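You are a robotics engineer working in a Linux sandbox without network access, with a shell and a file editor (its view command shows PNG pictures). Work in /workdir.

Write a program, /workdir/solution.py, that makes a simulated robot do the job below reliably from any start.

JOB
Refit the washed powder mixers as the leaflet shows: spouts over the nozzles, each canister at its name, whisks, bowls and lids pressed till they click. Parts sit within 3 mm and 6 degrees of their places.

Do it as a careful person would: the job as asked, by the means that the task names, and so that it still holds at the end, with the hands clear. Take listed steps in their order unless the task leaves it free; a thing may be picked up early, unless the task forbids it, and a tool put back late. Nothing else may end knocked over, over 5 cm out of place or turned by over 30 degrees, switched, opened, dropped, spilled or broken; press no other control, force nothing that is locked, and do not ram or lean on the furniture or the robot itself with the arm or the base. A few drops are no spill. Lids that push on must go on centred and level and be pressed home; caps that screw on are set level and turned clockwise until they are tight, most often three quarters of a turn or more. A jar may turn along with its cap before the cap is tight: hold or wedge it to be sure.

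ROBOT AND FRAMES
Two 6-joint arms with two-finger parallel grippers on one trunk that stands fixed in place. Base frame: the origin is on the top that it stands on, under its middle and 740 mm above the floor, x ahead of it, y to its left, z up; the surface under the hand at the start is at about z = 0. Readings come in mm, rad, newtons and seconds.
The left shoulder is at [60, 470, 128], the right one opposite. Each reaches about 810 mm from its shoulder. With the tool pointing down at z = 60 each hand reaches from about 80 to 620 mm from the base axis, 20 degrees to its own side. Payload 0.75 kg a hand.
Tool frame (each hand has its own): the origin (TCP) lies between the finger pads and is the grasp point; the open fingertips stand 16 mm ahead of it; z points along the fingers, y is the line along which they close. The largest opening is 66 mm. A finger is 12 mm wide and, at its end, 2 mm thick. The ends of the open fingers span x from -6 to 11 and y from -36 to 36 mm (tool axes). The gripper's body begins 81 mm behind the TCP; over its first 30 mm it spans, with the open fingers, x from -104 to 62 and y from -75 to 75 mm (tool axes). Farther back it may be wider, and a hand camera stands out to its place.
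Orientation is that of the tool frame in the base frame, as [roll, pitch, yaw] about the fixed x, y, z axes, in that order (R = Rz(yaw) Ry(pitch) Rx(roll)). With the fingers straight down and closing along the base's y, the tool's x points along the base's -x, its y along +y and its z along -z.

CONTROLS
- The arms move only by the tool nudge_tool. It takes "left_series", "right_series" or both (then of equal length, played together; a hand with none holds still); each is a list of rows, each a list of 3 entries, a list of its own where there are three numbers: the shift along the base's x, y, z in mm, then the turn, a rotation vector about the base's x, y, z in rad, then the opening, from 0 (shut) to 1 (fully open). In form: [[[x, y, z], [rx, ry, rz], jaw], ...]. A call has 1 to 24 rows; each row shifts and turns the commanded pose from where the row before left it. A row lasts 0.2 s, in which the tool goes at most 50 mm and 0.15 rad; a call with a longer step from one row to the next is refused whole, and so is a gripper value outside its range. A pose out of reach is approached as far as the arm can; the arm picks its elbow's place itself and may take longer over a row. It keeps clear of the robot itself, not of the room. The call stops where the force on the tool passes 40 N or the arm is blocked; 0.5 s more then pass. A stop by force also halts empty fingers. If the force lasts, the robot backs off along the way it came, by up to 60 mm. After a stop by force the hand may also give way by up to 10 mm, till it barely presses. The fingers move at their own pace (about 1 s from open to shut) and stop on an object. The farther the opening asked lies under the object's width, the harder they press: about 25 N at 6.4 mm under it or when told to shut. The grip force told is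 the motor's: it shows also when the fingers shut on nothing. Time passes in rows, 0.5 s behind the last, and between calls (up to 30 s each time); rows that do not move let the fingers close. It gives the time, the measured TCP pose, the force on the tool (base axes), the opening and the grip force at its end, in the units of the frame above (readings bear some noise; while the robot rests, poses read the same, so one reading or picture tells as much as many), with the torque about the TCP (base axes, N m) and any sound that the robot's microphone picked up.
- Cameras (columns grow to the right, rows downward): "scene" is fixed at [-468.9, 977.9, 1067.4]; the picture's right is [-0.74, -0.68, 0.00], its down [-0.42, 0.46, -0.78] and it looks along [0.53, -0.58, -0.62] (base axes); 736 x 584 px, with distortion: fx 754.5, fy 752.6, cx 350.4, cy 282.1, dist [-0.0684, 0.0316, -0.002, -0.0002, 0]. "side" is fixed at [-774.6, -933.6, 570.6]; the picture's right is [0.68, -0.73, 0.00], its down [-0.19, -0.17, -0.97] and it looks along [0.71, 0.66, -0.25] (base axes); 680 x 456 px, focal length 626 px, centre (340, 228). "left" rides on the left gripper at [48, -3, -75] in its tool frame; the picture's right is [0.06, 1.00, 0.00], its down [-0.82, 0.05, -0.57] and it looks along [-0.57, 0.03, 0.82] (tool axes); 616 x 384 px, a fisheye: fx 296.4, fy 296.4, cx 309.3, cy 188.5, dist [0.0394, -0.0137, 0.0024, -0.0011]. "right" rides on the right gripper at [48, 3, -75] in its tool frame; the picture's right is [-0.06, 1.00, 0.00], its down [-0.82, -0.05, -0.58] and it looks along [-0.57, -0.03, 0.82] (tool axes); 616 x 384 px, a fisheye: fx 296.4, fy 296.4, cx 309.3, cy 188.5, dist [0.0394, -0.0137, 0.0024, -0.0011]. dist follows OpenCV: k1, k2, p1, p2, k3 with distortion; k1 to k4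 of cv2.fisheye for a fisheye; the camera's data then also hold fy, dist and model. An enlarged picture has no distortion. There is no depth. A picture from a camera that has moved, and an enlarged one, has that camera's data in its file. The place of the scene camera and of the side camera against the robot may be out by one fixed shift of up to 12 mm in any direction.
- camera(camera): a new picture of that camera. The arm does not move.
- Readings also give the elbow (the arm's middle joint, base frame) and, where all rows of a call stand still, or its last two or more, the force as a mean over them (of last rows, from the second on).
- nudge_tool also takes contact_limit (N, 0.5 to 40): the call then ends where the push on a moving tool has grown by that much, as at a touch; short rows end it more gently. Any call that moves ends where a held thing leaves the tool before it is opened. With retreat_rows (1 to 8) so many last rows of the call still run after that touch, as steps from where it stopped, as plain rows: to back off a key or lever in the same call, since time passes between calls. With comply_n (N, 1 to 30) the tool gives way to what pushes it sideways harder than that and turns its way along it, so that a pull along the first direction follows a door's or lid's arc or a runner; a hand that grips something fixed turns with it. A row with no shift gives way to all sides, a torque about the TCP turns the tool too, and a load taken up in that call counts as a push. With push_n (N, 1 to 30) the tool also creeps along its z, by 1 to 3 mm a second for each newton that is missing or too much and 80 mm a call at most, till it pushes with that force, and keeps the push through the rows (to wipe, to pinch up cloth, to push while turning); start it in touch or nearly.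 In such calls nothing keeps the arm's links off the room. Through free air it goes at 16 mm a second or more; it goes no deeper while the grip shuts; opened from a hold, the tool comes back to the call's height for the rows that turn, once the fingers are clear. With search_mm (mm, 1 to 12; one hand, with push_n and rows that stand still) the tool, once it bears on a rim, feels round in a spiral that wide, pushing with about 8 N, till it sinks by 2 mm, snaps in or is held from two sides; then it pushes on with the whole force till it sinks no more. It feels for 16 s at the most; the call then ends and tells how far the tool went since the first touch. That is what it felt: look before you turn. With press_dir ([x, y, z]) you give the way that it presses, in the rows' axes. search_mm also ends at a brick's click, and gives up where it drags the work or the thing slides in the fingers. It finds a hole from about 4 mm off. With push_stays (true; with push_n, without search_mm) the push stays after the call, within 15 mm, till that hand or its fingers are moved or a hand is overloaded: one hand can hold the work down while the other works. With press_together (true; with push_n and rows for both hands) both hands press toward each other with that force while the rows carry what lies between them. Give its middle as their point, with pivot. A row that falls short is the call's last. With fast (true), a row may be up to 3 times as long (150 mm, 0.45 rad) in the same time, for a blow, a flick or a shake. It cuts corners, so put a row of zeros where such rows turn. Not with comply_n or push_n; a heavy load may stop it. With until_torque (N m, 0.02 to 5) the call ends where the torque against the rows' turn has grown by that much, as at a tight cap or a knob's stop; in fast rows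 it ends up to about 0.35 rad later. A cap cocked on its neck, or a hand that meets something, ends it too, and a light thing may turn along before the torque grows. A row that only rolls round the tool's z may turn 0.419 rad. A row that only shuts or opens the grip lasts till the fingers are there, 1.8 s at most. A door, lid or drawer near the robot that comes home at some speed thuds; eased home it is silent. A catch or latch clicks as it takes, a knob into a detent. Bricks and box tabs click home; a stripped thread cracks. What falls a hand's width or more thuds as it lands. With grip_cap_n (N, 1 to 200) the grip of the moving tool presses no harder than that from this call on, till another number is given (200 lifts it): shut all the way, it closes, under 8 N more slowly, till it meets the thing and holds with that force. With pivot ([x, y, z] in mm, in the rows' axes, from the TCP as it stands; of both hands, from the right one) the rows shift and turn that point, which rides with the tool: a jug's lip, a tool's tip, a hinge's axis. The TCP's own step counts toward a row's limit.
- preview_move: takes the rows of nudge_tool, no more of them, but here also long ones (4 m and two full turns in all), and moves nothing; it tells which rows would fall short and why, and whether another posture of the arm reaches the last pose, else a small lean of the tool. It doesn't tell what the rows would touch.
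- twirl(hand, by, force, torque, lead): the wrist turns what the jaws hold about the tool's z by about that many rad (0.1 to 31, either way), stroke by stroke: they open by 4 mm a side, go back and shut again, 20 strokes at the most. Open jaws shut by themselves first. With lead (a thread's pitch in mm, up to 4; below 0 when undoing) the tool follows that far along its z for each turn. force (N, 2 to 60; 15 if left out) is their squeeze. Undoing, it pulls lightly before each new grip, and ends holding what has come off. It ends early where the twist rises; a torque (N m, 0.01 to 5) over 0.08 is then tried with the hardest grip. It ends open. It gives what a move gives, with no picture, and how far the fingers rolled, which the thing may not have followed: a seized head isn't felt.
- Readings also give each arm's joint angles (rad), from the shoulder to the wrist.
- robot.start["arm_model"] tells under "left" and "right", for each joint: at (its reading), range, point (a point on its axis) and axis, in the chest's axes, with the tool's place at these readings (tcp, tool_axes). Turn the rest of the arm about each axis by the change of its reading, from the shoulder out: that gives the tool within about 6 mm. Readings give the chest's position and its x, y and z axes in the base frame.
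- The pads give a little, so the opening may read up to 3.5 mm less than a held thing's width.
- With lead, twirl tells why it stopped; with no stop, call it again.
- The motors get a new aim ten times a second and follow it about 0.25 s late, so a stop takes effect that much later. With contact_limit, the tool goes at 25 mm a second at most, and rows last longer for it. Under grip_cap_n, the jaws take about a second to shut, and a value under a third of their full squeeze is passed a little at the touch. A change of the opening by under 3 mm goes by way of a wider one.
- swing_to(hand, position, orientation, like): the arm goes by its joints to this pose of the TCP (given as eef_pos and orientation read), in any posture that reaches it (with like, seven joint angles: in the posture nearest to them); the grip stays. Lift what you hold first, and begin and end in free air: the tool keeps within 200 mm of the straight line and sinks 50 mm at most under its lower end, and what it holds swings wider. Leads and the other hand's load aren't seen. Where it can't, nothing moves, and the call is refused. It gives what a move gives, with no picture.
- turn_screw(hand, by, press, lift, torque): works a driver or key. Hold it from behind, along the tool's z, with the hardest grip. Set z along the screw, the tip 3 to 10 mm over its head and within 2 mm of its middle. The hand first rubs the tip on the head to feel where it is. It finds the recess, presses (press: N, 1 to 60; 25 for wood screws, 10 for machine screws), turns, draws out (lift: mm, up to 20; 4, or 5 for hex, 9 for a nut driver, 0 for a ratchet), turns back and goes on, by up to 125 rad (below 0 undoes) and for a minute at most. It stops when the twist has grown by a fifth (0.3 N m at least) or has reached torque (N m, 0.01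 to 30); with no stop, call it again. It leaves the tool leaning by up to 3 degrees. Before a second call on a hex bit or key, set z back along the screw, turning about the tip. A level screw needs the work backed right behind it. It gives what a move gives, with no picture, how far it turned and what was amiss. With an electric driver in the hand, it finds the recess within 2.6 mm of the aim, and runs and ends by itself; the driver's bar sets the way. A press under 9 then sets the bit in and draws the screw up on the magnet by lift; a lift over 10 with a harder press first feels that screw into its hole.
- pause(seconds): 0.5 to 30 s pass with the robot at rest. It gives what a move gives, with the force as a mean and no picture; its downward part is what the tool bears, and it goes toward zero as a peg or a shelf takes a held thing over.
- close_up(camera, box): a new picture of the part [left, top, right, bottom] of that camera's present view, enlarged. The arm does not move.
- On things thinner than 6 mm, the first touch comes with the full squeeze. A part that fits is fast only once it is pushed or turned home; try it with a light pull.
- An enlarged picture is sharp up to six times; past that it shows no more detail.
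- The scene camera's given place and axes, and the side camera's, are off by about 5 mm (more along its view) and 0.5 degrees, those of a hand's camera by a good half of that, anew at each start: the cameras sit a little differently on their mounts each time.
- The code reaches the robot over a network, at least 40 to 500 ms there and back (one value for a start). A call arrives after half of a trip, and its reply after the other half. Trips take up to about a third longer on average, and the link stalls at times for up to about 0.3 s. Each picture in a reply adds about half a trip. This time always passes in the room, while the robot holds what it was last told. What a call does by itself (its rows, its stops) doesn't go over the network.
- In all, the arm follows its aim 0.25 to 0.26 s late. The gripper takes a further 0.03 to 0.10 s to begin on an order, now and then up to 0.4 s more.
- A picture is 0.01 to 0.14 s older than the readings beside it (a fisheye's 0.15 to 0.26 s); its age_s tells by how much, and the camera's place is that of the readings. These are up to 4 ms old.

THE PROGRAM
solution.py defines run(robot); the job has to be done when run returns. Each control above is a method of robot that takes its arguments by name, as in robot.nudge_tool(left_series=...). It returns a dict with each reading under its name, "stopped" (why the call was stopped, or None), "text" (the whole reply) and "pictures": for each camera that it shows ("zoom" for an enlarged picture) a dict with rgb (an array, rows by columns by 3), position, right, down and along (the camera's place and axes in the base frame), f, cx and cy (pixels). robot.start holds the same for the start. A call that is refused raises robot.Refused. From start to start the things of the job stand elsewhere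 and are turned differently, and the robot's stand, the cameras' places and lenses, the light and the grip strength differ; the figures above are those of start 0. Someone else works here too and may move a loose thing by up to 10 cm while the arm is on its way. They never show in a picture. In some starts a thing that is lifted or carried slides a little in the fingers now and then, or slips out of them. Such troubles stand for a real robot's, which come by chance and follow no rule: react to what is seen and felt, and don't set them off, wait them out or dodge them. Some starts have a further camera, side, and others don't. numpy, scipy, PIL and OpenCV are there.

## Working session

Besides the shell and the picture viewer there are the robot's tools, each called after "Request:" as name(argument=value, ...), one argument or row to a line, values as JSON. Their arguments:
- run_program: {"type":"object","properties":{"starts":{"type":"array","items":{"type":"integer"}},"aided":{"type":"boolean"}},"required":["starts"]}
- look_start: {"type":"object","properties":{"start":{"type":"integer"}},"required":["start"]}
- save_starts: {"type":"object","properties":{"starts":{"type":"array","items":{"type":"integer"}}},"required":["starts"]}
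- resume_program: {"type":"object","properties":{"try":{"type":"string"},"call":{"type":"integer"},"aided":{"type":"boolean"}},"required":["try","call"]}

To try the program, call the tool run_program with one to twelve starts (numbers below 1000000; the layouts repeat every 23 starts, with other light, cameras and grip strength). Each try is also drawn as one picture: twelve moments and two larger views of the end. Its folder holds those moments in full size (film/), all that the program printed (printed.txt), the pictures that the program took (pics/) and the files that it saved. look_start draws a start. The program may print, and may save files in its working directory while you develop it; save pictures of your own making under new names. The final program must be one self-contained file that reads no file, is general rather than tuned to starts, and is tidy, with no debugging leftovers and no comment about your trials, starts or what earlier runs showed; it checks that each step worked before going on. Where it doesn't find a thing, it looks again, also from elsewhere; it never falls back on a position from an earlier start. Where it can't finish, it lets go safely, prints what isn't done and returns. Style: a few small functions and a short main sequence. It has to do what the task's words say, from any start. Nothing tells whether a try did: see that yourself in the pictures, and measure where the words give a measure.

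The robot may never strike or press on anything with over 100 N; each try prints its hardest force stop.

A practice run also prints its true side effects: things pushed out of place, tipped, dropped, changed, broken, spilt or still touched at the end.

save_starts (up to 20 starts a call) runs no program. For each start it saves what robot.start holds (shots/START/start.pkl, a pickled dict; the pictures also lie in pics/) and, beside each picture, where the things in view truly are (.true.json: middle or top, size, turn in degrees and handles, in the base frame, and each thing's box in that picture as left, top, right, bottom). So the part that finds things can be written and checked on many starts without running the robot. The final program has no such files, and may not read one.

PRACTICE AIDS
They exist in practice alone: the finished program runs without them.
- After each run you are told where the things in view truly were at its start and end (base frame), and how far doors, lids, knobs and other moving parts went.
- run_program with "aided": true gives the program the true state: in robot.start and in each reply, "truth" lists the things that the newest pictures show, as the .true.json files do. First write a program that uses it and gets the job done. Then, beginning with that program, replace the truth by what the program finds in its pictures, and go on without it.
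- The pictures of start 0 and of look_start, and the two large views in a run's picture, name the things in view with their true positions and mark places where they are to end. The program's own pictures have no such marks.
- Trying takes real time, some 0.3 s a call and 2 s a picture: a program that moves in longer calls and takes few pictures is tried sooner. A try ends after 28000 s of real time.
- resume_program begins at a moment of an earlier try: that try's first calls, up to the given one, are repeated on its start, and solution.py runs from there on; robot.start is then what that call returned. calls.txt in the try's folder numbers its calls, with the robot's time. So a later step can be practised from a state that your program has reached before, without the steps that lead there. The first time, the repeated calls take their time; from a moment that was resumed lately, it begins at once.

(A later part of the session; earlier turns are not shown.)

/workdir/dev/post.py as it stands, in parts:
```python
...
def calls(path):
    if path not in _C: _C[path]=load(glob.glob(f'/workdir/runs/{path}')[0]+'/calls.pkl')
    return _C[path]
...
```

```bash
cd /workdir; cat dev/src/e_arm.py dev/src/g_room.py
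```

```text
# -------------------------------------------------------------------- arms

UPPER_ARM, CROOK, FOREARM, HAND = 305.9, 0.1959, 300.0, 199.7
FULL_GAP = 66.0
STICTION = np.array([5, 9.5, 5.5, 2.3, 2, 3.5]) / 1000  # how far each joint's aim leads it before it moves
LEVERS = np.array([450, 400, 300, 90, 180, 70])  # about how far the hand goes with a radian of each joint
STILL = np.zeros(6)


class Trouble(Exception):
    """A step did not work out."""


def linkage(q, shoulder):
    """For joint angles (or many): the tool's pose, a point on each joint's axis, and those axes."""
    q = np.moveaxis(q, -1, 0)
    waist = turn(2, q[0])
    forearm = waist @ turn(1, q[1] + q[2])
    rolled = forearm @ turn(2, q[3])
    hand = rolled @ turn(1, q[4]) @ turn(2, q[5])
    elbow = shoulder + UPPER_ARM * (waist @ turn(1, q[1] + CROOK))[..., 2]
    wrist = elbow + FOREARM * forearm[..., 2]
    points = np.stack([shoulder + 0 * elbow] * 2 + [elbow] + [wrist] * 3, -2)
    axes = np.stack([waist[..., 2], waist[..., 1], waist[..., 1], forearm[..., 2], rolled[..., 1], hand[..., 2]], -2)
    return pose(hand, wrist + HAND * hand[..., 2]), points, axes


def joint_angles(T, shoulder):
    """The joint angles for a tool pose (or many); a pose beyond reach gives a straight arm."""
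    wrist = T[..., :3, 3] - HAND * T[..., :3, 2] - shoulder
    span = norm(wrist, axis=-1)
    waist, lean = np.arctan2(wrist[..., 1], wrist[..., 0]), np.arccos(wrist[..., 2] / span)
    up, down = (np.arccos(np.clip((a * a + span * span - b * b) / (2 * a * span), -1, 1))
                for a, b in ((UPPER_ARM, FOREARM), (FOREARM, UPPER_ARM)))
    R = np.swapaxes(turn(2, waist) @ turn(1, lean + down), -1, -2) @ T[..., :3, :3]
    return np.stack([waist, lean - up - CROOK, up + down + CROOK, np.arctan2(R[..., 1, 2], R[..., 0, 2]),
                     np.arccos(np.clip(R[..., 2, 2], -1, 1)), np.arctan2(R[..., 2, 1], -R[..., 2, 0])], -1)


def weight_torques(q):
    """What the arm's own weight puts on each joint (N m)."""
    T, points, axes = linkage(q, np.zeros(3))
    centres = np.array([0.6 * points[2], 0.7 * points[2] + 0.3 * points[3], 0.3 * points[2] + 0.7 * points[3],
                        T[:3, 3] - 115 * T[:3, 2] - 7 * T[:3, 0]])
    borne = np.array([0.8, 0.32, 0.41, 0.72]) * (np.arange(6)[:, None] <= [1, 2, 3, 5])
    return np.sum(np.cross(np.sum(borne[..., None] * (centres - points[:, None]), 1), -0.00981 * Z) * axes, 1)


class Arm:
    """One arm.  Its poses are true ones: the motors' readings put right by self.errors, which are
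    six joint offsets, six joint flexes (rad per N m) and a step of the tool on the wrist."""

    def __init__(self, robot, side):
        model = robot.start["arm_model"][side]
        self.robot, self.side, self.reading = robot, side, robot.start
        self.shoulder = np.add(model["point"][1], robot.start["chest position"])
        self.limits = np.array(model["range"])[[0, 1, 3, 4, 5, 6]]
        self.lens = View(robot.start["pictures"][side])
        self.stated_mount = inv(self.read_pose()) @ self.lens.stated
        self.mount, self.mount_support = self.stated_mount, 0.0
        self.errors, self.fix, self.lead = np.zeros(18), np.eye(4), np.zeros(6)
        self.jaw, self.load, self.shunned = 1.0, None, []

    def read(self, name):
        return np.array(self.reading[f"{self.side}_{name}"])

    def read_pose(self):
        return pose(Rotation.from_euler("xyz", self.read("orientation")).as_matrix(), self.read("eef_pos"))

    def joints(self):
        return joint_angles(self.read_pose(), self.shoulder)

    def slack(self, q):
        return self.errors[:6] + self.errors[6:12] * weight_torques(q)

    def tool_at(self, q):
        return linkage(q + self.slack(q), self.shoulder)[0] @ moved(np.eye(4), self.errors[12:])

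    def tool(self):
        """Where the tool is; self.fix is what the last look at the machine added to the model."""
        return self.fix @ self.tool_at(self.joints())

    def true_joints(self):
        return self.joints() + wrap(joint_angles(self.tool(), self.shoulder) - self.joints())

    def joints_for(self, T):
        q = joint_angles(inv(self.fix) @ T @ inv(moved(np.eye(4), self.errors[12:])), self.shoulder)
        return q - self.slack(q - self.errors[:6])

    def play(self, steps, **options):
        """Send steps of the tool (as for moved) and tell why they were stopped, if they were."""
        rows = [[s[:3].tolist(), s[3:].tolist(), float(self.jaw)] for s in np.reshape(steps, (-1, 6))]
        for i in range(0, len(rows), 24):
            try:
                self.reading = self.robot.nudge_tool(**{f"{self.side}_series": rows[i:i + 24]}, **options)
            except self.robot.Refused as refusal:
                raise Trouble(f"a move was refused: {refusal}")
            stopped = self.reading["stopped"] or next((self.reading[key] for key in self.reading if "out of reach" in key), None)
            log('    STOP', self.robot.n, stopped[:110]) if stopped and 'it sank' not in stopped else None  #DEV
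            log('    HEARD', self.robot.n, self.reading['heard']) if self.reading.get('heard') else None  #DEV
            if stopped:
                return stopped

    def steer(self, path, **options):
        """Move the joints' aims as along a path of joint angles, and keep track of how far they lead the joints."""
        for step in np.diff(path, axis=0):
            self.lead = np.clip(self.lead + step, -STICTION, STICTION)
        T = linkage(path, self.shoulder)[0]
        steps = [offset(b, a) for a, b in zip(T, T[1:])]
        shares = [int(max(norm(step[:3]) / 49, norm(step[3:]) / 0.148)) + 1 for step in steps]
        return self.play([step / n for step, n in zip(steps, shares) for _ in range(n)] + [STILL], **options)

    def follow(self, waypoints, pace):
        """Go by the joints through closely set waypoints, easing in and out."""
        path = np.vstack([self.joints(), waypoints])
        T = linkage(path, self.shoulder)[0]
        turns = Rotation.from_matrix(T[1:, :3, :3] @ np.swapaxes(T[:-1, :3, :3], 1, 2)).magnitude()
        effort = np.r_[0, np.cumsum(np.maximum(norm(np.diff(T[:, :3, 3], axis=0), axis=1) / 44, turns / 0.135) / pace)]
        speed = np.r_[0.2, 0.6, np.ones(max(0, int(effort[-1]) - 1)), 0.7, 0.4, 0.2, 0.08, 0.03]
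        marks = np.r_[0, np.cumsum(speed)] * effort[-1] / speed.sum()
        return self.steer(np.stack([np.interp(marks, effort, column) for column in path.T], 1))

    def slide(self, T, pace=1.0, **options):
        """Go straight to T: first the aims take up the joints' friction, then the joints ease along."""
        start, here = self.joints(), self.tool()
        step = offset(T, here)
        t = np.linspace(0, 1, int(4 + 1.2 * np.sqrt(norm(step[:3]) + 200 * norm(step[3:])) / pace))
        line = np.array([self.joints_for(moved(here, share * step)) for share in t * t * (3 - 2 * t)])
        line -= line[0]
        way = np.sign(line[-1]) * (np.abs(line[-1]) > 0.0012)
        take_up = way * STICTION - np.abs(way) * self.lead
        stopped = self.steer(start + np.vstack([STILL, 0.45 * take_up, 0.8 * take_up, take_up + np.abs(way) * line[1:]]), **options)
        stuck = (way != 0) & ((self.joints() - start) * way < np.minimum(0.0025, np.abs(line[-1]) / 2))
        self.lead[stuck] *= 0.75
        return stopped

    def swivelled(self, goal, point):
        """The tool turned by the wrist's joints, the finest ones, so that it heads as at the goal and a point of it
        lies plumb over its place there."""
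        T = self.tool()
        T = T @ flat(0, 0, 0, offset(goal, T)[5] / min(T[2, 2], -0.5))
        wrist = T[:3, 3] - HAND * T[:3, 2]
        reach = apply(T, point) - wrist
        wanted = np.r_[(apply(goal, point) - wrist)[:2], 0]
        wanted[2] = -np.sqrt(max(0, reach @ reach - wanted @ wanted))
        return pose(rot(np.cross(unit(reach), unit(wanted))), wrist) @ shifted(T, -wrist)

    def settle(self, T, point=(0, 0, 0), within=1.0, level=3.0, heading=0.025, tries=5):
        """Bring the tool to T, till one point of it is within so many mm of its place sideways and in level."""
        for left in range(tries, -1, -1):
            miss, askew = apply(T, point) - apply(self.tool(), point), offset(T, self.tool())[3:]
            trail.append('%.1f,%.1f/%.1f' % (norm(miss[:2]), miss[2], norm(askew) / DEG))  #DEV
            near = norm(miss[:2]) < 3.5 and abs(miss[2]) < level and norm(askew) < 0.025
            if not left or (near and norm(miss[:2]) < within and abs(askew[2]) < heading):
                break
            stopped = self.slide(self.swivelled(T, point) if near else T)
            if stopped:
                raise Trouble(f"the hand was stopped: {stopped}")
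        log('  settle', *trail); trail.clear()  #DEV
        if norm(miss[:2]) > within + 3 or abs(miss[2]) > level + 4 or norm(askew) > 0.05:
            raise Trouble("the hand does not get to its place")

    def grip(self, gap, **options):
        """Open or shut the jaws, and wait till they are there or on the load."""
        self.jaw = gap / FULL_GAP
        for _ in range(3):
            self.play([STILL] * 2, **options)
            if gap - 3 < self.read("finger_gap") < max(gap, self.load.width if self.load else 0) + 3:
                break

    def look(self, points=()):
        """A picture from the hand's camera, enlarged round the points if they lie close enough together."""
        lens = self.lens
        pixels = lens.project(apply(inv(self.tool() @ self.mount), points)) if len(points) else np.array([(0, 0), lens.size])
        low, high = np.maximum(pixels.min(0), 0), np.minimum(pixels.max(0), lens.size)
        if max(high - low) > 1.15 * lens.size[1]:
            view = View(self.robot.camera(camera=self.side)["pictures"][self.side])
        else:
            half = np.clip(max(high - low) / 2, 52, lens.size[1] / 2)
            middle = np.clip((low + high) / 2, half, lens.size - half)
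            frame = np.rint(np.r_[middle - half, middle + half]).astype(int).tolist()
            view = View(self.robot.close_up(camera=self.side, box=frame)["pictures"]["zoom"])
        view.arm, view.joints, view.gap = self, self.joints(), self.read("finger_gap")
        view.camera, view.screens = self.tool() @ self.mount, fingers(view.gap).placed(inv(self.mount)).edgeless()
        return view


# ------------------------------------------------------ obstacles and paths

def cuboid(x0, x1, y0, y1, z0, z1):
    return flat((x0 + x1) / 2, (y0 + y1) / 2, (z0 + z1) / 2), np.array([x1 - x0, y1 - y0, z1 - z0]) / 2, False


def cylinder(radius, z0, z1, x=0.0, y=0.0):
    return flat(x, y, (z0 + z1) / 2), np.array([radius, radius, (z1 - z0) / 2]), True


def set_at(T, solids):
    return [(T @ S, half, is_round) for S, half, is_round in solids]


MACHINE_SOLIDS = ([cuboid(-34.3, 39.6, -99.2, 99.2, 0, DECK), cuboid(39.6, 165.2, -99.2, 99.2, 0, TOWER),
                   cuboid(-67.8, -34.3, -79.6, 79.6, BRACKET - 4, BRACKET), cuboid(-36.5, 168, -117.4, 117.4, 0, 3.1)]
                  + [solid for y in LANES for solid in (cuboid(42, 162, y - 32.6, y + 32.6, 100, 148),
                                                        cylinder(14.8, 40, 65, y=y), cylinder(3, 40, 76, y=y))])
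TABLE_TOP = cuboid(-2000, 2000, -2000, 2000, -400, 0)
ROBOT_SOLIDS = ([cylinder(50, 0, 90), cylinder(70, 380, 600, -181)] + set_at(pose(rot(-20 * DEG * Y), (10, 0, 60)), [cylinder(22, 0, 450)])
                + [cylinder(radius, 0, top, 60, y) for y in (470, -470) for radius, top in ((132, 20), (115, 80), (62, 170))])


def clearances(balls, solids):
    """How far each ball (x, y, z, radius) stays from the solids, as far as that is under 50 mm."""
    x, y, z, radius = np.array(balls.reshape(-1, 4).T, np.float32, order="C")
    gaps, reach = np.full(len(x), 50.0), 50 + radius
    for T, half, is_round in solids:
        (cx, cy, cz), (ex, ey, ez) = np.float32([T[:3, 3], np.abs(T[:3, :3]) @ half])
        near = np.flatnonzero(np.maximum(np.maximum(np.abs(x - cx) - ex, np.abs(y - cy) - ey), z - (cz + ez)) < reach)
        local = np.abs(T[:3, :3].T @ [x[near] - cx, y[near] - cy, z[near] - cz])
        if is_round:
            local[0], local[1] = np.hypot(local[0], local[1]), 0
        beyond = local - half[:, None]
        gap = norm(np.maximum(beyond, 0), axis=0) + np.minimum(beyond.max(0), 0) - radius[near]
        gaps[near] = np.minimum(gaps[near], gap)
    return gaps.reshape(balls.shape[:-1])


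def hand_balls(gap):
    """Balls that cover the hand, in the tool's axes."""
    half = []
    for z in (15.9, 9, 1, -8, -18):
        u = (15.9 - z) / 67
        half += [(x, y, z, 4 * u) for x in np.linspace(-1.2 - 24 * u, 9 + 13 * u, 3) for y in (7 * u, 1.6 + 30 * u)]
    half += [(x, y, z, 12) for z, xs, ys in ((-33, (-11, 10), (14, 17)), (-50, (-17, 0, 19), (15, 25)), (-68, (-15, 15), (25,)))
             for x in xs for y in ys]
    half = np.array(half) + [0, gap / 2, 0, 0]
    body = [(x, y, -96, 17) for x in (-12, 14) for y in (-60, -36, -12, 12, 36, 60)]
    body += [(x, y, -87, 7) for x in (-20, 0, 20) for y in (-69, 69)]
    body += [(50, 0, -78, 17), (34, 0, -86, 14), (-48, 0, -116, 22), (-80, 8, -116, 33), (-80, -8, -116, 33),
             (0, 0, -125, 40), (0, 0, -160, 42), (0, 0, -200, 48)]
    return np.vstack([half, half * [1, -1, 1, 1], body])


def arm_clearance(arm, q, balls, solids):
    """The least clearance of the forearm and of the balls that ride on the tool, for each row of true joint angles."""
    T, points, _ = linkage(q, arm.shoulder)
    share = np.linspace(0.15, 0.8, 5)[:, None]
    centres = np.concatenate([apply(T, balls[:, :3]), points[:, 2:3] * share + points[:, 3:4] * (1 - share)], 1)
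    radii = np.broadcast_to(np.r_[balls[:, 3], [36] * 5][:, None], centres.shape[:2] + (1,))
    return clearances(np.concatenate([centres, radii], -1), solids + [TABLE_TOP]).min(1)


def joint_room(arm, q):
    """How far true joint angles stay from the joints' limits, a straight elbow and a straight wrist."""
    low, high = np.clip(arm.limits.T + arm.errors[:6] + [[0.06], [-0.06]], -2.9, 2.9)
    low[2], low[4] = CROOK + max(0, arm.errors[2]) + 0.3, 0.25
    return np.minimum(q - low, high - q).min(-1)


def hand_pose(point, heading, tilt, roll=0.0):
    """The tool leaning toward the heading; with no roll its camera rides behind it."""
    return pose(turn(2, heading) @ turn(1, np.pi - tilt) @ turn(2, roll), point)


def backed(T, up, back):
    """A tool pose (or many) raised by up and drawn back along its own axis."""
    return pose(T[..., :3, :3], T[..., :3, 3] + np.multiply.outer(up, Z) - np.expand_dims(back, -1) * T[..., :3, 2])


def home(arm):
    return hand_pose(arm.shoulder + [250, 0, 190], 0, 0.1)


def carried_balls(arm):
    balls = hand_balls(max(arm.jaw * FULL_GAP, arm.read("finger_gap")))
    if arm.load:
        points = arm.load.kind.shape.edges[:, :3]
        points = apply(arm.load.in_hand, points[::len(points) // 60])
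        balls = np.vstack([balls, np.c_[points, np.full(len(points), 2)]])
    return balls


def between(a, b):
    return np.linspace(a, b, 2 + int(norm((b - a) * LEVERS) / 14))


def spills(arm):
    return arm.load is not None and arm.load.kind in (MATCHA, COCOA)


def stepping_stones(arm, ends):
    """Joint angles to choose a way from: its two ends, places over them, and many more round the straight way."""
    chance = np.random.default_rng(0)
    over = [backed(T, *grid((0, 25, 60, 110, 170), (0, 30, 70)))[1:] for T in linkage(ends, arm.shoulder)[0]]
    q = ends[0] + chance.uniform(-0.1, 1.1, (1200, 1)) * (ends[1] - ends[0])
    q += chance.normal([0, -0.3, 0, 0, 0, 0], [0.35, 0.3, 0.4, 0.25, 0.35, 0.2], q.shape) * chance.uniform(0.2, 1.2, (len(q), 1))
    if spills(arm):
        T, points, _ = linkage(q, arm.shoulder)
        R = rot(1.8 * np.cross(T[:, :3, :3] @ arm.load.in_hand[:3, 2], unit(T[:, :3, :3] @ arm.load.in_hand[:3, 2] + Z))) @ T[:, :3, :3]
        q = joint_angles(pose(R, points[:, 3] + HAND * R[..., 2]), arm.shoulder)
    return np.vstack([ends, joint_angles(np.vstack(over), arm.shoulder), q])


class Way:
    """A way for a hand and its load from one set of true joint angles to another."""

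    def __init__(self, arm, ends, solids):
        self.arm, self.ends, self.solids, self.balls = arm, ends, solids, carried_balls(arm)
        self.end_gaps, self.end_room = arm_clearance(arm, ends, self.balls, solids), joint_room(arm, ends).min()

    def tolls(self, q):
        """1 in the open; more near things, near the joints' limits and with a load high up; inf where the arm must not be."""
        gaps, room = arm_clearance(self.arm, q, self.balls, self.solids), joint_room(self.arm, q)
        least = np.minimum(10, np.min(self.end_gaps - 1.5 + 0.03 * norm((q[:, None] - self.ends) * LEVERS, axis=2), 1))
        tolls = 1 + (np.maximum(0, 35 - gaps) / 10) ** 2 + (np.maximum(0, 0.25 - room) / 0.1) ** 2
        if self.arm.load:
            T = linkage(q, self.arm.shoulder)[0] @ self.arm.load.in_hand
            tolls += (T[:, 2, 3] / 140) ** 2 + spills(self.arm) * ((1 - T[:, 2, 2]) / 0.025) ** 2
        return np.where((gaps > least) & (room > min(0.04, self.end_room - 0.01)), tolls, np.inf)

    def costs(self, starts, goals):
        """What it costs to go straight by the joints from each start to its goal."""
        legs = [between(a, b) for a, b in zip(starts, goals)]
        tolls = np.split(self.tolls(np.vstack(legs)), np.cumsum([len(leg) for leg in legs[:-1]], dtype=int))
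        return np.array([toll.mean() for toll in tolls]) * (norm((goals - starts) * LEVERS, axis=1) + 1)

    def cheapest(self, stones, costs):
        """The cheapest chain of stones from the first to the second; the costs are guesses till they are checked."""
        checked = np.zeros(costs.shape, bool)
        for _ in range(200):
            totals, before = dijkstra(costs, indices=0, return_predecessors=True)
            if np.isinf(totals[1]):
                break
            chain = [1]
            while chain[0]:
                chain.insert(0, before[chain[0]])
            legs = [(a, b) for a, b in zip(chain, chain[1:]) if not checked[a, b]]
            if not legs:
                return stones[chain]
            a, b = np.transpose(legs)
            costs[a, b] = costs[b, a] = self.costs(stones[a], stones[b])
            checked[a, b] = checked[b, a] = True
        raise Trouble("no clear way for the hand")

    def tautened(self, corners):
        """The way with each corner drawn toward its neighbours, or downward, as far as that makes it cheaper."""
        corners = np.vstack([corners[:1]] + [np.linspace(a, b, 3)[1:] for a, b in zip(corners, corners[1:])])
        for n in list(range(1, len(corners) - 1)) * 3:
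            before, here, after = corners[n - 1:n + 2]
            lower = joint_angles(backed(linkage(here, self.arm.shoulder)[0], np.array([-12, -35]), np.zeros(2)), self.arm.shoulder)
            tries = np.vstack([np.linspace(here, (before + after) / 2, 3), lower])
            corners[n] = tries[np.argmin(self.costs(0 * tries + before, tries) + self.costs(tries, 0 * tries + after))]
        return corners

    def find(self):
        """The corners of the way."""
        if self.costs(self.ends[:1], self.ends[1:])[0] < 1.3 * norm((self.ends[1] - self.ends[0]) * LEVERS) + 60:
            return self.ends
        stones = stepping_stones(self.arm, self.ends)
        tolls = self.tolls(stones)
        keep = np.union1d([0, 1], np.flatnonzero(np.isfinite(tolls))[:350])
        stones, tolls = stones[keep], np.minimum(tolls[keep], 30)
        lengths = norm((stones[:, None] - stones) * LEVERS, axis=2) + 1
        near = lengths <= np.sort(lengths, 1)[:, :20].max(1)
        corners = self.cheapest(stones, np.where(near | near.T, lengths * (tolls[:, None] + tolls) / 2 + 15, np.inf))
        corners = np.vstack([corners[0], corners[-1], corners[1:-1]])
        corners = self.cheapest(corners, norm((corners[:, None] - corners) * LEVERS, axis=2) + 1)
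        return self.tautened(corners) if self.arm.load else corners


def travel(arm, T, solids):
    """Take the hand and its load to T; where the arm falls short, go on by a new way."""
    for _ in range(3):
        way = Way(arm, np.array([arm.true_joints(), joint_angles(T, arm.shoulder)]), solids)
        corners = way.find()
        path = np.vstack([between(a, b)[1:] for a, b in zip(corners, corners[1:])])
        pace = (0.8 if arm.load else 1.0) / np.minimum(way.tolls(path), 9) ** 0.25
        log('  way', len(corners), 'gap %.0f room %.2f' % (arm_clearance(arm, path, way.balls, solids).min(), joint_room(arm, path).min())) if pace.min() < 0.5 else None  #DEV
        stopped = arm.follow([arm.joints_for(U) for U in linkage(path, arm.shoulder)[0]], pace)
        if not stopped:
            return
        if "short by" not in stopped:
            break
    raise Trouble(f"the hand was stopped on its way: {stopped}")
```

```bash
cd /workdir; cat dev/src/l_find.py; cat dev/post.py dev/show.py; cat dev/sum.sh
```

```text
# ----------------------------------------------------------- finding things

STOCK = (LEAFLET, MATCHA, COCOA, LID, LID, TRAP, TRAP, BOWL, BOWL, NOZZLE, NOZZLE, STAND, SEAL, SEAL, WHISK, WHISK)
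CELL = 4
TABLE = np.mgrid[-80:860:CELL, -680:680:CELL, :1].astype(float)[..., 0].transpose(1, 2, 0)


def covered(view, shape):
    """The pixels that a shape, given in the room, covers."""
    corners = apply(inv(view.camera), shape.triangles)
    share = np.linspace(0, 1, 5, endpoint=False)[:, None]
    rims = (corners[:, :, None] * (1 - share) + np.roll(corners, -1, 1)[:, :, None] * share).reshape(-1, 15, 3)
    mask = np.zeros(view.rgb.shape[:2], np.uint8)
    for rim in view.project(rims[(rims[..., 2] > 0).any(1)]):
        cv2.fillPoly(mask, [np.rint(rim).astype(np.int32)], 1)
    return cv2.dilate(mask, np.ones((5, 5))) > 0


def explain(view, thing):
    view.blank |= covered(view, (thing.kind.body + thing.kind.shape).placed(thing.T))


def pixels_at(view, points):
    """The rows and columns at which a view shows points of the room; outside it, its blank corner."""
    pixels = view.project(apply(inv(view.camera), points))
    pixels = np.rint(pixels * view.holds(pixels)[..., None]).astype(int)
    return pixels[..., 1], pixels[..., 0]


def sort_colours(view, machine, on_deck=False):
    """Tell each pixel's colour, as against that of the table.  Blank pixels tell nothing:
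    they show the hand, or the machine, on which only red and amber can be made out, and white on its deck."""
    rows, columns = np.indices(view.rgb.shape[:2])
    beyond = np.hypot(columns - view.centre[0], rows - view.centre[1]) > view.focal[0]
    beyond |= covered(view, view.screens.placed(view.camera))
    view.blank = beyond | covered(view, MACHINE.placed(machine))
    tones = np.log(view.rgb + 6.0)
    warm = (tones[..., 0] - tones[..., 2] > 0.12) & ~view.blank
    at = pixels_at(view, TABLE[30:170:4, 40:-40:4])
    tones -= np.median(tones[at][warm[at]], 0) if warm[at].any() else (5, 4.9, 4.7)
    light, red, blue = tones.mean(2), tones[..., 0] - tones[..., 1], tones[..., 2] - tones[..., 1]
    grey = (blue - red > 0.15) & (blue - red < 0.5) & (blue > 0.06)
    view.colours = {"table": (np.abs(red) < 0.08) & (np.abs(blue) < 0.09),
                    "red": (red > 0.33) & (blue > -0.3), "amber": (blue < -0.22) & (red > -0.08),
                    "brown": (red > 0.08) & (red < 0.45) & (blue > -0.3) & (light < -0.12),
                    "green": (red < -0.15) & (blue < 0.05), "blue": blue - red > 0.55,
                    "white": grey & (light > 0.05), "grey": grey & (light > -0.95), "black": grey & (light < -0.2)}
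    vivid = (view.colours["red"] | view.colours["amber"]) & (light > -0.7)
    if on_deck:
        deck = covered(view, box(-30, 36, -95, 95, DECK, DECK + 1).placed(machine))
        view.colours["grey"] &= view.colours["white"] | ~deck
        vivid |= deck
    view.blank &= ~vivid | beyond


def agreement(views, colour, points, doubt=0.2):
    """For each point, the share of the views that show the colour there; doubt counts as so many views that do not."""
    hits, seen = 0, doubt
    for view in views:
        at = pixels_at(view, points)
        hits, seen = hits + (view.colours[colour][at] & ~view.blank[at]), seen + ~view.blank[at]
    return hits / seen


def table_top(views):
    """The cells of TABLE that lie on the table."""
    bare = cv2.morphologyEx(np.uint8(agreement(views, "table", TABLE) > 0.5), cv2.MORPH_OPEN, np.ones((5, 5)))
    outline = max(cv2.findContours(bare, cv2.RETR_EXTERNAL, cv2.CHAIN_APPROX_SIMPLE)[0], key=cv2.contourArea)
    return cv2.fillConvexPoly(0 * bare, cv2.convexHull(outline), 1) > 0


def stencil(kind, rest):
    """Points that should show a thing's colour and points beside it that should not, with their weights."""
    inner = apply(rest, kind.specks)
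    outer = grid(range(-240, 240, 4), range(-240, 240, 4), [0], [0]).T + np.r_[inner.mean(0), 0]
    outer = outer[np.abs(clearances(outer, set_at(rest, kind.solids)) - 9.5) < 3.5, :3]
    outer = outer[norm(outer[:, None, :2] - inner[:, :2], axis=2).min(1) < 28]
    outer = outer[np.linspace(0, len(outer) - 1, 40).astype(int)]
    return np.vstack([inner, outer]), np.r_[np.full(len(inner), 1 / len(inner)), np.full(40, -0.7 / 40)]


def peaks(heat, least, count):
    """The highest few peaks of a map."""
    spots = np.argwhere((heat == cv2.dilate(heat, np.ones((11, 11)))) & (heat > max(least, 0.4 * heat.max())))
    return sorted(map(tuple, spots), key=lambda spot: -heat[spot])[:count]


def likely_places(share, area, points, weights, yaws, count=5):
    """The few (x, y, yaw) at which the stencil suits a map of TABLE best."""
    half = int(norm(points[:, :2], axis=1).max() / CELL) + 2
    heats = []
    for yaw in yaws:
        kernel = np.zeros((2 * half + 1,) * 2, np.float32)
        np.add.at(kernel, tuple(np.rint(apply(flat(0, 0, 0, yaw), points)[:, :2] / CELL).astype(int).T + half), weights)
        heats.append(cv2.filter2D(share, -1, kernel) * area)
    return [np.r_[TABLE[spot][:2], yaws[np.argmax([h[spot] for h in heats])]] for spot in peaks(np.max(heats, 0), 0.05, count)]


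def laid_by_colour(views, colour, points, weights, place, yaws):
    """The pose near a place (x, y, yaw) at which the stencil suits all the views best, and how well."""
    near = grid(*[range(-2, 3)] * 3).T / [1, 1, max(30, norm(points[:, :2], axis=1).max())]
    for changes in (3 * near, yaws[:, None] * Z, 3 * near, 1.5 * near):
        tries = place + changes
        poses = flat(tries[:, 0], tries[:, 1], 0, tries[:, 2])
        scores = agreement(views, colour, apply(poses, points)) ** 2 @ weights
        place = tries[scores.argmax()]
    return poses[scores.argmax()], scores.max()


def laid_by_edges(bench, views, kind, T, afloat=0):
    """T made finer by the edges in the best views, and how well those bear it out.
    The part is taken to rest as at T, unless it is afloat by so many mm."""
    def worth(view):
        return np.mean(~view.blank[pixels_at(view, apply(T, kind.specks))]) ** 2 / norm(T[:3, 3] - view.camera[:3, 3])

    screens = bench.screens(T)
    mm = 2 + kind.size.max() / 40
    doubt = spread((mm, mm, max(2, afloat)), (0.5, 0.5, 6) if upright(T) and not afloat else 8)
    count, least = (6, 0.1) if kind is LEAFLET else (3, 0.4)
    fits = [measure(view, kind.shape, T, doubt, screens, reach=pixels_for(view, T, 1.5 * mm) + 1, stages=(5, 3, 3))
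            for view in sorted(views, key=worth)[-count:] if worth(view) > least * max(map(worth, views))]
    weights = [np.linalg.inv(np.linalg.inv(fit.weight + 1e-4 * np.eye(6)) + spread(1.5, 0.4)) for fit in fits]
    step = np.linalg.solve(sum(weights) + np.linalg.inv(doubt), sum(w @ offset(fit.T, T) for w, fit in zip(weights, fits)) + STILL)
    return moved(T, step), sum(fit.support * fit.count for fit in fits) / (10 + sum(fit.count for fit in fits))


def with_spout(bench, views, kind, T):
    """T turned so that the spout lies where the views show its colour and its edges beside the body."""
    ways, votes, screens = turned_ways(T, kind.body_turns), 0, bench.screens(T) + kind.body.edgeless().placed(T)
    for view in views:
        at = pixels_at(view, apply(ways, kind.spout.specks(30)))
        votes += np.sum((view.colours[kind.colour][at] - 0.35) * ~(view.blank | covered(view, kind.body.placed(T)))[at], 1)
        if norm(view.camera[:3, 3] - T[:3, 3]) < 300:
            fits = [measure(view, kind.spout, way, spread(1.5, 2), screens, stages=(8, 4)) for way in ways]
            votes += np.array([(fit.support - 0.45) * fit.count for fit in fits])
    log('  spout votes', f1(np.sort(votes)[::-1][:8]))  #DEV
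    return laid_by_edges(bench, views, kind, ways[votes.argmax()])[0]


def find(bench, views, kind):
    """The likeliest thing of that kind among what the views show and nothing else explains, or None."""
    share = np.float32(agreement(views, kind.colour, TABLE + Z * kind.specks[:, 2].mean()) ** 2)
    best, best_score = None, 0.08
    for rest in kind.rests:
        points, weights = stencil(kind, rest)
        yaws = np.arange(0, 360 / (kind.body_turns if upright(rest) else 1), 10 if kind.size.max() < 300 else 3) * DEG
        for place in likely_places(share, bench.area, points, weights, yaws):
            near = [view for view in views if not view.blank[pixels_at(view, apply(flat(*place[:2], 0, place[2]), points))].all()]
            T, suits = laid_by_colour(near, kind.colour, points, weights, place, yaws)
            if 0.9 * suits > best_score:
                T, support = max((laid_by_edges(bench, near, kind, U) for U in T @ kind.jogs @ rest), key=lambda pair: pair[1])
                T, support = laid_by_edges(bench, near, kind, T) if len(kind.jogs) > 1 else (T, support)
                trail.append((kind.name, T, suits, support))  #DEV
                if support > 0.3 and suits * support > best_score:
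                    best, best_score = Thing(kind, T), suits * support
    if best:
        best.score = best_score  #DEV
        best.T = with_spout(bench, views, kind, best.T) if kind.spout else best.T
        for view in views:
            explain(view, best)
    return best


def blots(bench, views, kind, count=2):
    """The likeliest places, on the table or the machine, where the views show the kind's colour and nothing explains it."""
    ground, size = bench.ground(TABLE), np.sqrt(kind.size.prod())
    share = np.max([agreement(views, kind.colour, ground + Z * size * level, 0.6) ** 3 for level in (0.15, 0.5)], 0)
    inner, outer = (cv2.GaussianBlur(np.float32(share * bench.area if k < 0.5 else share), (0, 0), k * size / CELL) for k in (0.35, 0.9))
    spots = peaks(inner - 1.5 * outer, 0.008, count)
    log('  blots', kind.name, *['%s %.2f' % (f1(ground[s]), (inner - 1.5 * outer)[s]) for s in spots])  #DEV
    return [ground[spot] for spot in spots]


def any_way(bench, views, kind, place):
    """The pose of a part that lies near a place in whatever way, and how well the edges in close views bear it out."""
    size = kind.size.max()
    view = max(views, key=lambda view: np.mean(~view.blank[pixels_at(view, place + size / 3 * grid(*[(-1, 0, 1)] * 3).T)]))
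    screens, reach = bench.screens(flat(*place)), pixels_for(view, flat(*place), 6 + size / 3)
    ways = [flat(*place, yaw * DEG) @ tipped(kind.body, pitch, heading * DEG) for heading in range(0, 360 // kind.body_turns, 90)
            for pitch in range(0, 91 if kind is SEAL else 181, 18) for yaw in range(0, 360, 18)]
    fits = [measure(view, kind.shape, T, spread((size / 3, size / 3, 6), 8), screens, reach=reach, stages=(10, 6)) for T in ways]
    found = []
    for fit in sorted(fits, key=lambda fit: fit.support)[-16:]:
        T = laid_by_edges(bench, views, kind, fit.T, 6)[0]
        found.append(laid_by_edges(bench, views, kind, T, 3))
    trail.extend(found)  #DEV
    return max(found, key=lambda pair: pair[1])


def off(solids):
    """The cells of TABLE that these solids leave free."""
    return clearances(np.dstack([TABLE + 15 * Z, 0 * TABLE[..., 0]]), solids) > 8


def matcha_lane(bench, views):
    """The lane whose name plates are green, like the matcha canister's."""
    plates = [apply(bench.gauge.machine, grid(range(94, 112, 2), range(int(y) - 20, int(y) + 21, 2), [TOWER]).T) for y in LANES]
    green = [sum(view.colours["green"][pixels_at(view, plate)].sum() for view in views) for plate in plates]
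    log('green', green)  #DEV
    if max(green) < 2 * min(green) + 20:
        raise Trouble("the name plates cannot be told apart")
    return LANES[np.argmax(green)]


def take_stock(bench, views):
    """Note the table's extent and everything on it, and tell which lane is named MATCHA."""
    top = table_top(views)
    bench.wall = cuboid(TABLE[top][:, 0].max(), 1500, -1000, 1000, 0, 1000)
    bench.area = (cv2.erode(np.uint8(top), np.ones((13, 13))) > 0) & off(ROBOT_SOLIDS) & (TABLE[..., 0] > -30)
    for kind in STOCK:
        thing = find(bench, views, kind)
        bench.things += [thing] if thing else []
        if thing and kind is LEAFLET:
            bench.area &= off(set_at(thing.T, kind.solids))
    log('STOCK', *['%s%s%.0f' % (t.kind.name[:3], f1(np.r_[t.T[:3, 3], yaw_of(t.T) / DEG]), 100 * t.score) for t in bench.things]); trail.clear()  #DEV
    return matcha_lane(bench, views)


"""post mortem helpers"""
from tools import *; from rec import load
import glob,sol
exec(open('/workdir/dev/x_run.py').read().split('_run=run')[0])
sol.save=lambda b:None
def bench_at(path,n):
    ks=sorted(int(f.split('ck_')[1][:-4]) for f in glob.glob(f'/workdir/runs/{path}/ck_*.pkl'))
    return restore(None,path,max(k for k in ks if k<=n))
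_C={}
def calls(path):
    if path not in _C: _C[path]=load(glob.glob(f'/workdir/runs/{path}')[0]+'/calls.pkl')
    return _C[path]
def view_at(path,n,b=None,off=0):
    b=b or bench_at(path,n); C=calls(path); n-=off; name,kw,r=C[n]; arm=b.arms[kw['camera']=='right']; m=n
    while f'{arm.side}_eef_pos' not in C[m][2]: m-=1
    arm.reading=C[m][2]; v=View(list(r['pictures'].values())[0]); v.arm,v.joints,v.gap=arm,arm.joints(),arm.read('finger_gap')
    v.camera,v.screens=arm.tool()@arm.mount,fingers(v.gap).placed(inv(arm.mount)).edgeless()
    return b,arm,v
from tools import *; from rec import load
import glob
run=glob.glob(f'runs/{sys.argv[1]}*')[0]; C=load(run+'/calls.pkl'); ims=[]; lab=[]
for n in map(int,sys.argv[2].split(',')):
    while not C[n][2].get('pictures'): n+=1
    p=list(C[n][2]['pictures'].values())[0]; ims.append((255*(p['rgb']/255.)**.7).astype(np.uint8)); lab.append(n)
sheet(ims,'pics/a.png',cols=min(len(ims),int(sys.argv[4]) if len(sys.argv)>4 else 4),w=int(sys.argv[3]) if len(sys.argv)>3 else 380,labels=lab)
#!/bin/bash
# summary of a batch
for f in /workdir/runs/$1_start*/log.txt; do echo "== $(basename $(dirname $f)) $(grep END $f)"; grep -E "Trying|Giving|LOOKED|Traceback|Error|PAT|Not done|While|thud" $f | cut -c1-${2:-130}; done
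```

```bash
cd /workdir; dev/sum.sh 029 150 | uniq -c | head -120; grep -n -A42 "^TAKE bowl" runs/029_start119/log.txt | cut -c1-170 | head -75
```

```text
      1 == 029_start116 END real 897 cpu 116 calls 256
      1 Trying again: the hand does not get to its place
      1 Trying again: the seal is not in the fingers
      3 Trying again: the seal did not come up
      1   PAT [-10.0 11.0 8.0]
      1   PAT [-18.1 -0.3 8.7]
      1 Trying again: the seal is not right in its seat
      1 Trying again: the seal did not come up
      1 Giving up: the seal did not come up
      1 Not done: 2 seal still to be fitted
      1 Not done: 2 whisk still to be fitted
      1 Not done: 2 nozzle still to be fitted
      1 Not done: 2 bowl still to be fitted
      1 Not done: 2 steam trap still to be fitted
      1 Not done: 1 matcha canister still to be fitted
      1 Not done: 1 cocoa canister still to be fitted
      1 Not done: 2 lid still to be fitted
      1 == 029_start117 END real 1834 cpu 226 calls 550
      3 Trying again: the steam trap is not where it was
      1 == 029_start118 END real 1744 cpu 128 calls 532
      1 == 029_start119 END real 1515 cpu 116 calls 471
      1 Trying again: the hand was stopped on its way: stopped in row 19 (left hand): the held thing left the tool; the commanded pose is now the measured one
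      1 == 029_start120 END real 1675 cpu 127 calls 523
      1 Trying again: the hand was stopped: stopped in row 1 (left hand): the held thing left the tool; the commanded pose is now the measured one
      1 Trying again: the seal is not in the fingers
      1 Trying again: the seal did not come up
      1 == 029_start121 END real 1552 cpu 101 calls 474
      1 == 029_start122 END real 1817 cpu 118 calls 535
      1 Trying again: the whisk does not go home
      1 Trying again: the whisk is not where it was
      1 == 029_start123 END real 311 cpu 41 calls 56
      4 Trying again: no clear way for the hand
      1 Giving up: no clear way for the hand
      1 Not done: 1 seal still to be fitted
      1 Not done: 2 whisk still to be fitted
      1 Not done: 2 nozzle still to be fitted
      1 Not done: 2 bowl still to be fitted
      1 Not done: 2 steam trap still to be fitted
      1 Not done: 1 matcha canister still to be fitted
      1 Not done: 1 cocoa canister still to be fitted
      1 Not done: 2 lid still to be fitted
      1 == 029_start124 END real 1419 cpu 97 calls 424
      1 == 029_start125 END real 1265 cpu 86 calls 415
      1 == 029_start126 END real 1484 cpu 94 calls 462
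      1 == 029_start127 END real 1383 cpu 105 calls 458
      1 Trying again: the seal is not where it was
159:TAKE bowl right call 198 cost 1.3 lean 0 width 58 direct True
160-  see bowl 201 sup 0.71 343 [1.3 -0.1 -0.2 -0.1 -0.0 -0.7]
161-  spout own 40 sup 0.93 40 turn -0.0
162-  settle 4.2,-41.8/0.7 1.3,0.1/0.1
163-  see bowl 203 sup 0.76 327 [0.5 -0.4 -1.0 -0.4 -0.9 0.2]
164-  spout own 34 sup 0.92 34 turn -0.0
165-  settle 1.2,-24.5/0.9 0.1,0.4/0.2
166-  gap 57.0 22.2 [0.1 -0.1 1.1 0.0 -0.1 -0.2]
167-  held 207 sup 0.68 329 [0.5 0.1 0.7 0.1 -0.4 0.4] 2 gap 57.0
168-  spout own 42 sup 0.81 42 turn 0.0
169-  turn cost 0.0
170-  held 209 sup 0.69 309 [-0.5 -0.3 0.1 -0.1 0.4 -0.5] 2 gap 57.0
171-  spout own 21 sup 0.87 21 turn -0.0
172-  mach sup 0.76 1060 [-0.3 0.9 -0.5 0.1 0.2 0.1]
173-  settle 6.9,-42.8/0.8 1.7,0.1/0.4 1.5,2.1/0.4
174-  held 212 sup 0.63 307 [-0.1 -0.1 0.6 -0.1 0.1 -0.2] 2 gap 57.0
175-  spout own 20 sup 0.84 20 turn -0.0
176-  mach sup 0.81 987 [-0.0 -0.3 0.1 -0.1 0.1 -0.1]
177-  settle 2.0,-4.1/0.2 0.8,-2.8/0.1 0.1,-1.3/0.1
178-   over [-0.1 0.0 15.1 0.0 -0.0 -0.1] F [1.0 1.5 2.6] gap 57.0
179-   down [-0.3 0.4 3.8 0.2 -0.0 -0.1] F [-1.1 -0.8 0.5] gap 57.0
180-    HEARD 216 snap
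181-   open [-0.1 0.4 -0.4 0.2 -0.1 -0.1] F [-0.4 -2.3 -0.1] gap 65.9
182-  mach sup 0.76 1331 [-0.1 -0.0 -0.2 0.1 -0.2 0.0]
183-  CHECK bowl 220 sup 0.74 [-0.5 0.1 -0.6 -0.0 0.5 0.2]
184-  spout own 40 sup 0.94 40 turn -0.0
185:TAKE bowl right call 220 cost 3.0 lean 40 width 58 direct True
186-  see bowl 223 sup 0.70 347 [2.7 -0.1 -0.7 0.2 -0.4 -0.4]
187-  spout own 40 sup 0.88 40 turn 0.0
188-  settle 29.1,-41.0/3.6 0.7,0.1/0.5
189-  see bowl 225 sup 0.71 313 [0.2 -0.3 -0.4 -0.2 0.1 -0.1]
190-  spout own 36 sup 0.79 36 turn -0.0
191-  settle 13.3,-19.2/0.6 0.6,0.5/0.3
192-  gap 57.0 21.7 [-1.8 -0.4 -0.9 -0.0 0.5 -0.4]
193-  held 229 sup 0.73 272 [0.4 0.0 0.0 -0.1 -0.6 -0.5] 2 gap 57.0
194-  spout own 32 sup 0.72 32 turn -0.0
195-  turn cost 1.1
196-  held 231 sup 0.72 272 [-0.4 0.2 -0.1 0.3 0.5 0.7] 2 gap 57.0
197-  spout own 32 sup 0.56 32 turn -0.1
198-  mach sup 0.76 778 [-1.3 -0.3 -0.6 0.4 0.4 0.4]
199-  settle 8.3,-32.0/1.6 2.2,-2.6/0.4 2.7,2.1/0.6 1.5,1.2/0.7 2.4,3.2/0.8 2.8,-1.8/0.3
200-  held 237 sup 0.78 271 [0.5 -0.2 0.1 -0.2 -0.5 -0.3] 2 gap 57.0
201-  spout own 32 sup 0.73 32 turn -0.1
202-  mach sup 0.78 572 [-0.3 0.0 0.0 -0.2 0.1 0.1]
203-  settle 2.4,-7.4/0.6 0.9,1.6/0.5 1.9,1.8/0.2 1.6,1.1/0.1 0.3,0.1/0.4
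204-   over [0.0 0.3 13.7 0.3 0.1 0.2] F [-0.3 -2.6 -1.7] gap 57.0
205-   down [0.9 2.2 6.0 1.3 -0.1 0.3] F [-0.7 -2.6 3.3] gap 57.0
206-   push [2.7 3.6 5.4 1.6 -0.6 0.3] F [-0.3 -0.4 6.1] gap 57.0
207-  held 244 sup 0.80 271 [-1.6 -2.0 0.1 -2.2 1.8 0.2] 2 gap 57.0
208-  spout own 32 sup 0.73 32 turn 0.0
209-  mach sup 0.85 404 [-0.2 0.0 -0.1 -0.0 -0.0 0.0]
210-   miss [0.9 1.6 5.4 -0.6 1.1 0.5]
211-    HEARD 247 snap
212-    HEARD 249 pop
213-   open [-2.8 11.3 -37.1 0.6 0.4 2.4] F [5.4 13.3 1.9] gap 64.5
214-    HEARD 250 pop
215-  mach sup 0.82 530 [-0.2 -0.3 0.4 0.1 -0.1 -0.0]
216-  CHECK bowl 252 sup 0.74 [-0.7 0.8 0.4 -0.5 -0.1 -3.7]
217-  spout own 39 sup 0.92 39 turn 0.0
218-TAKE steam trap left call 252 cost 0.0 lean 0 width 58.0 direct True
219-  see steam trap 256 sup 0.84 310 [-1.5 -0.3 0.3 0.2 0.5 0.6]
220-  settle 3.9,-47.7/1.5 1.0,1.3/0.4
221-  see steam trap 258 sup 0.78 315 [-0.7 -0.2 -0.4 0.1 0.2 0.6]
222-  settle 1.0,-22.8/1.0 1.9,0.8/0.6 0.6,1.2/0.4
223-  gap 57.0 22.1 [0.2 0.6 1.3 -0.3 0.2 0.3]
224-  held 263 sup 0.69 315 [0.2 0.1 -0.2 -0.0 -0.3 -0.0] 2 gap 57.0
225-  turn cost 0.2
226-  way 9 gap 11 room 0.62
227-  held 265 sup 0.58 314 [0.3 0.0 -0.3 0.0 -1.1 0.1] 6 gap 57.0
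```

```bash
cd /workdir; cat > /tmp/d1.py <<'E'
import sys
sys.path.insert(0,'/workdir/dev')
from post import *
run,side,a,b=sys.argv[1],sys.argv[2],int(sys.argv[3]),int(sys.argv[4])
C=calls(run)
for n in range(a,b):
    name,kw,r=C[n]
    o={k:v for k,v in kw.items() if 'series' not in k}
    rows=kw.get(side+'_series')
    s=np.sum([x[0] for x in rows],0).round(1) if rows else ''
    print(n,name,o,len(rows) if rows else '',s,'jaw',round(rows[-1][2],2) if rows else '','t',r.get('time'),'pos',r.get(side+'_eef_pos'),'F',r.get(side+'_contact_force'),'gap',r.get(side+'_finger_gap'),r.get('heard'),(r.get('stopped') or '')[:90])
E
python3 /tmp/d1.py 029_start119 right 240 252; python3 - <<'E'
import sys
sys.path.insert(0,'/workdir/dev')
from post import *
C=calls('029_start119')
for n in (246,247,248,249): print(n,C[n][2]['text'][:900],'\n')
E
```

```text
240 nudge_tool {} 8 [-1.2  2.2  0.5] jaw 0.0 t 571.6 pos [262.1, 96.9, 123.4] F [-0.3, 0.1, -1.7] gap 57.0 None 
241 nudge_tool {} 7 [-0.7  1.1  0.2] jaw 0.0 t 573.7 pos [261.4, 98.2, 124.3] F [-0.3, -2.6, -1.7] gap 57.0 None 
242 nudge_tool {} 12 [  0.2  -0.8 -24. ] jaw 0.0 t 576.8 pos [261.9, 99.0, 116.5] F [-0.7, -2.6, 3.3] gap 57.0 None 
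243 nudge_tool {'push_n': 5, 'press_dir': [0, 0, -1]} 8 [0. 0. 0.] jaw 0.0 t 579.1 pos [263.1, 100.1, 115.8] F [-0.3, -0.4, 6.1] gap 57.0 None 
244 camera {'camera': 'right'}   jaw  t None pos None F None gap None None 
245 nudge_tool {'push_n': 13, 'press_dir': [0, 0, -1]} 6 [0. 0. 0.] jaw 0.0 t 581.7 pos [264.8, 101.7, 109.9] F [-1.5, -3.1, 13.4] gap 57.0 None 
246 nudge_tool {'push_n': 20, 'press_dir': [0, 0, -1]} 6 [0. 0. 0.] jaw 0.0 t 583.6 pos [266.5, 103.7, 107.8] F [-2.3, -6.7, 15.7] gap 57.7 None 
247 nudge_tool {'push_n': 28, 'press_dir': [0, 0, -1]} 6 [0. 0. 0.] jaw 0.0 t 585.5 pos [266.7, 104.7, 73.2] F [-0.6, -1.9, 14.9] gap 50.7 snap 
248 nudge_tool {'push_n': 1, 'press_dir': [0, 0, -1], 'comply_n': 1} 4 [0. 0. 0.] jaw 0.0 t 587.0 pos [265.9, 104.0, 72.4] F [2.5, 8.1, 2.1] gap 50.4 None 
249 nudge_tool {'grip_cap_n': 200} 2 [0. 0. 0.] jaw 1.0 t 588.2 pos [258.6, 108.3, 73.2] F [5.4, 13.3, 1.9] gap 64.5 pop 
250 nudge_tool {} 14 [-21.2 -16.6  59.8] jaw 1.0 t 591.7 pos [244.5, 83.3, 111.9] F [1.3, 6.5, -1.9] gap 65.9 pop 
251 nudge_tool {} 12 [-0.5 10.6 17.1] jaw 1.0 t 594.8 pos [243.3, 90.1, 124.0] F [0.2, -0.3, -2.7] gap 65.9 None 
246 time: 583.6
left_eef_pos: [311.2, 458.7, 332.8]
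left_orientation: [-3.07, 0.117, 3.121]
left_contact_force: [0.0, -0.8, 1.0]
left_mean force: [0.35, -0.06, 0.25]
left_moment: [-0.02, 0.03, -0.01]
left_finger_gap: 40.7
left_grip_force: 0.1
left_joint angles: [-0.016, -0.374, 0.0, 1.599, 0.079, 1.803, -0.019]
left_elbow: [6.1, 468.8, 429.1]
right_eef_pos: [266.5, 103.7, 107.8]
right_orientation: [3.101, -0.756, 0.858]
right_contact_force: [-2.3, -6.7, 15.7]
right_mean force: [-2.75, -6.16, 16.35]
right_moment: [-0.1, -0.09, 0.05]
right_finger_gap: 57.7
right_grip_force: 24.1
right_joint angles: [1.342, 0.541, 0.0, 1.374, -0.63, 0.646, -2.244]
right_elbow: [106.9, -270.0, 354.0]
right joints allow a turn about the tool's z of: [5.236, -0.698]
chest position: [-0.1, -0.0, 128.0]
chest axes: [[1.0, 0.0, 0.0001], [0.0, 1.0, 0.0001], [-0.0001, -0.0001, 1.0]] 

247 time: 585.5
left_eef_pos: [311.1, 458.7, 332.8]
left_orientation: [-3.07, 0.117, 3.121]
left_contact_force: [0.8, 0.0, -0.5]
left_mean force: [-0.14, -0.17, 0.08]
left_moment: [0.02, -0.01, -0.01]
left_finger_gap: 40.7
left_grip_force: 0.1
left_joint angles: [-0.016, -0.374, 0.0, 1.599, 0.079, 1.803, -0.019]
left_elbow: [6.1, 468.8, 429.1]
right_eef_pos: [266.7, 104.7, 73.2]
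right_orientation: [3.102, -0.747, 0.862]
right_contact_force: [-0.6, -1.9, 14.9]
right_mean force: [-0.09, -1.15, 13.48]
right_moment: [-0.63, -0.12, -0.1]
right_finger_gap: 50.7
right_grip_force: 22.7
right_joint angles: [1.339, 0.592, 0.0, 1.405, -0.686, 0.581, -2.175]
right_elbow: [110.0, -259.1, 344.0]
right joints allow a turn about the tool's z of: [5.236, -0.873]
chest position: [-0.1, -0.0, 128.0]
chest axes: [[1.0, 0.0, 0.0001], [0.0, 1.0, 0.0], [-0.0001, 0.0, 1.0]]
heard: snap 

248 time: 587.0
left_eef_pos: [311.1, 458.7, 332.8]
left_orientation: [-3.07, 0.117, 3.121]
left_contact_force: [0.2, 0.3, -0.6]
left_mean force: [-0.16, -0.18, 0.02]
left_moment: [0.03, 0.03, 0.02]
left_finger_gap: 40.7
left_grip_force: 0.1
left_joint angles: [-0.016, -0.374, 0.0, 1.599, 0.079, 1.803, -0.019]
left_elbow: [6.1, 468.8, 429.1]
right_eef_pos: [265.9, 104.0, 72.4]
right_orientation: [3.107, -0.733, 0.858]
right_contact_force: [2.5, 8.1, 2.1]
right_mean force: [3.28, 6.17, 6.17]
right_moment: [-0.28, 0.14, 0.04]
right_finger_gap: 50.4
right_grip_force: 21.3
right_joint angles: [1.337, 0.592, 0.0, 1.4, -0.656, 0.59, -2.201]
right_elbow: [110.0, -259.1, 344.0]
right joints allow a turn about the tool's z of: [5.236, -0.873]
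chest position: [-0.1, -0.0, 128.0]
chest axes: [[1.0, 0.0, 0.0], [0.0, 1.0, 0.0], [0.0, 0.0, 1.0]] 

249 time: 588.2
left_eef_pos: [311.1, 458.7, 332.8]
left_orientation: [-3.07, 0.117, 3.121]
left_contact_force: [0.5, 0.0, -0.2]
left_mean force: [0.02, 0.09, 0.27]
left_moment: [0.02, -0.02, 0.03]
left_finger_gap: 40.7
left_grip_force: 0.0
left_joint angles: [-0.016, -0.374, 0.0, 1.599, 0.079, 1.803, -0.019]
left_elbow: [6.1, 468.8, 429.1]
right_eef_pos: [258.6, 108.3, 73.2]
right_orientation: [3.098, -0.74, 0.892]
right_contact_force: [5.4, 13.3, 1.9]
right_mean force: [4.48, 13.79, 1.45]
right_moment: [-0.75, 0.33, 0.5]
right_finger_gap: 64.5
right_grip_force: 0.0
right_joint angles: [1.351, 0.593, 0.0, 1.4, -0.663, 0.581, -2.21]
right_elbow: [107.1, -258.1, 343.1]
right joints allow a turn about the tool's z of: [5.236, -0.873]
chest position: [-0.1, -0.0, 128.0]
chest axes: [[1.0, 0.0, 0.0], [0.0, 1.0, 0.0], [0.0, 0.0, 1.0]]
heard: pop 
```

```bash
cd /workdir; grep -c "HEARD.* pop" runs/02[2-9]*/log.txt | grep -v ":0"; grep -h HEARD runs/02[2-9]*/log.txt | awk '{$1="";$2="";print}' | sort | uniq -c; rm -f pics/a.png; python3 dev/show.py 029_start119 236,243,251,255 420 4
```

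```text
runs/029_start119/log.txt:2
      2   pop
    248   snap
      4   thud
```

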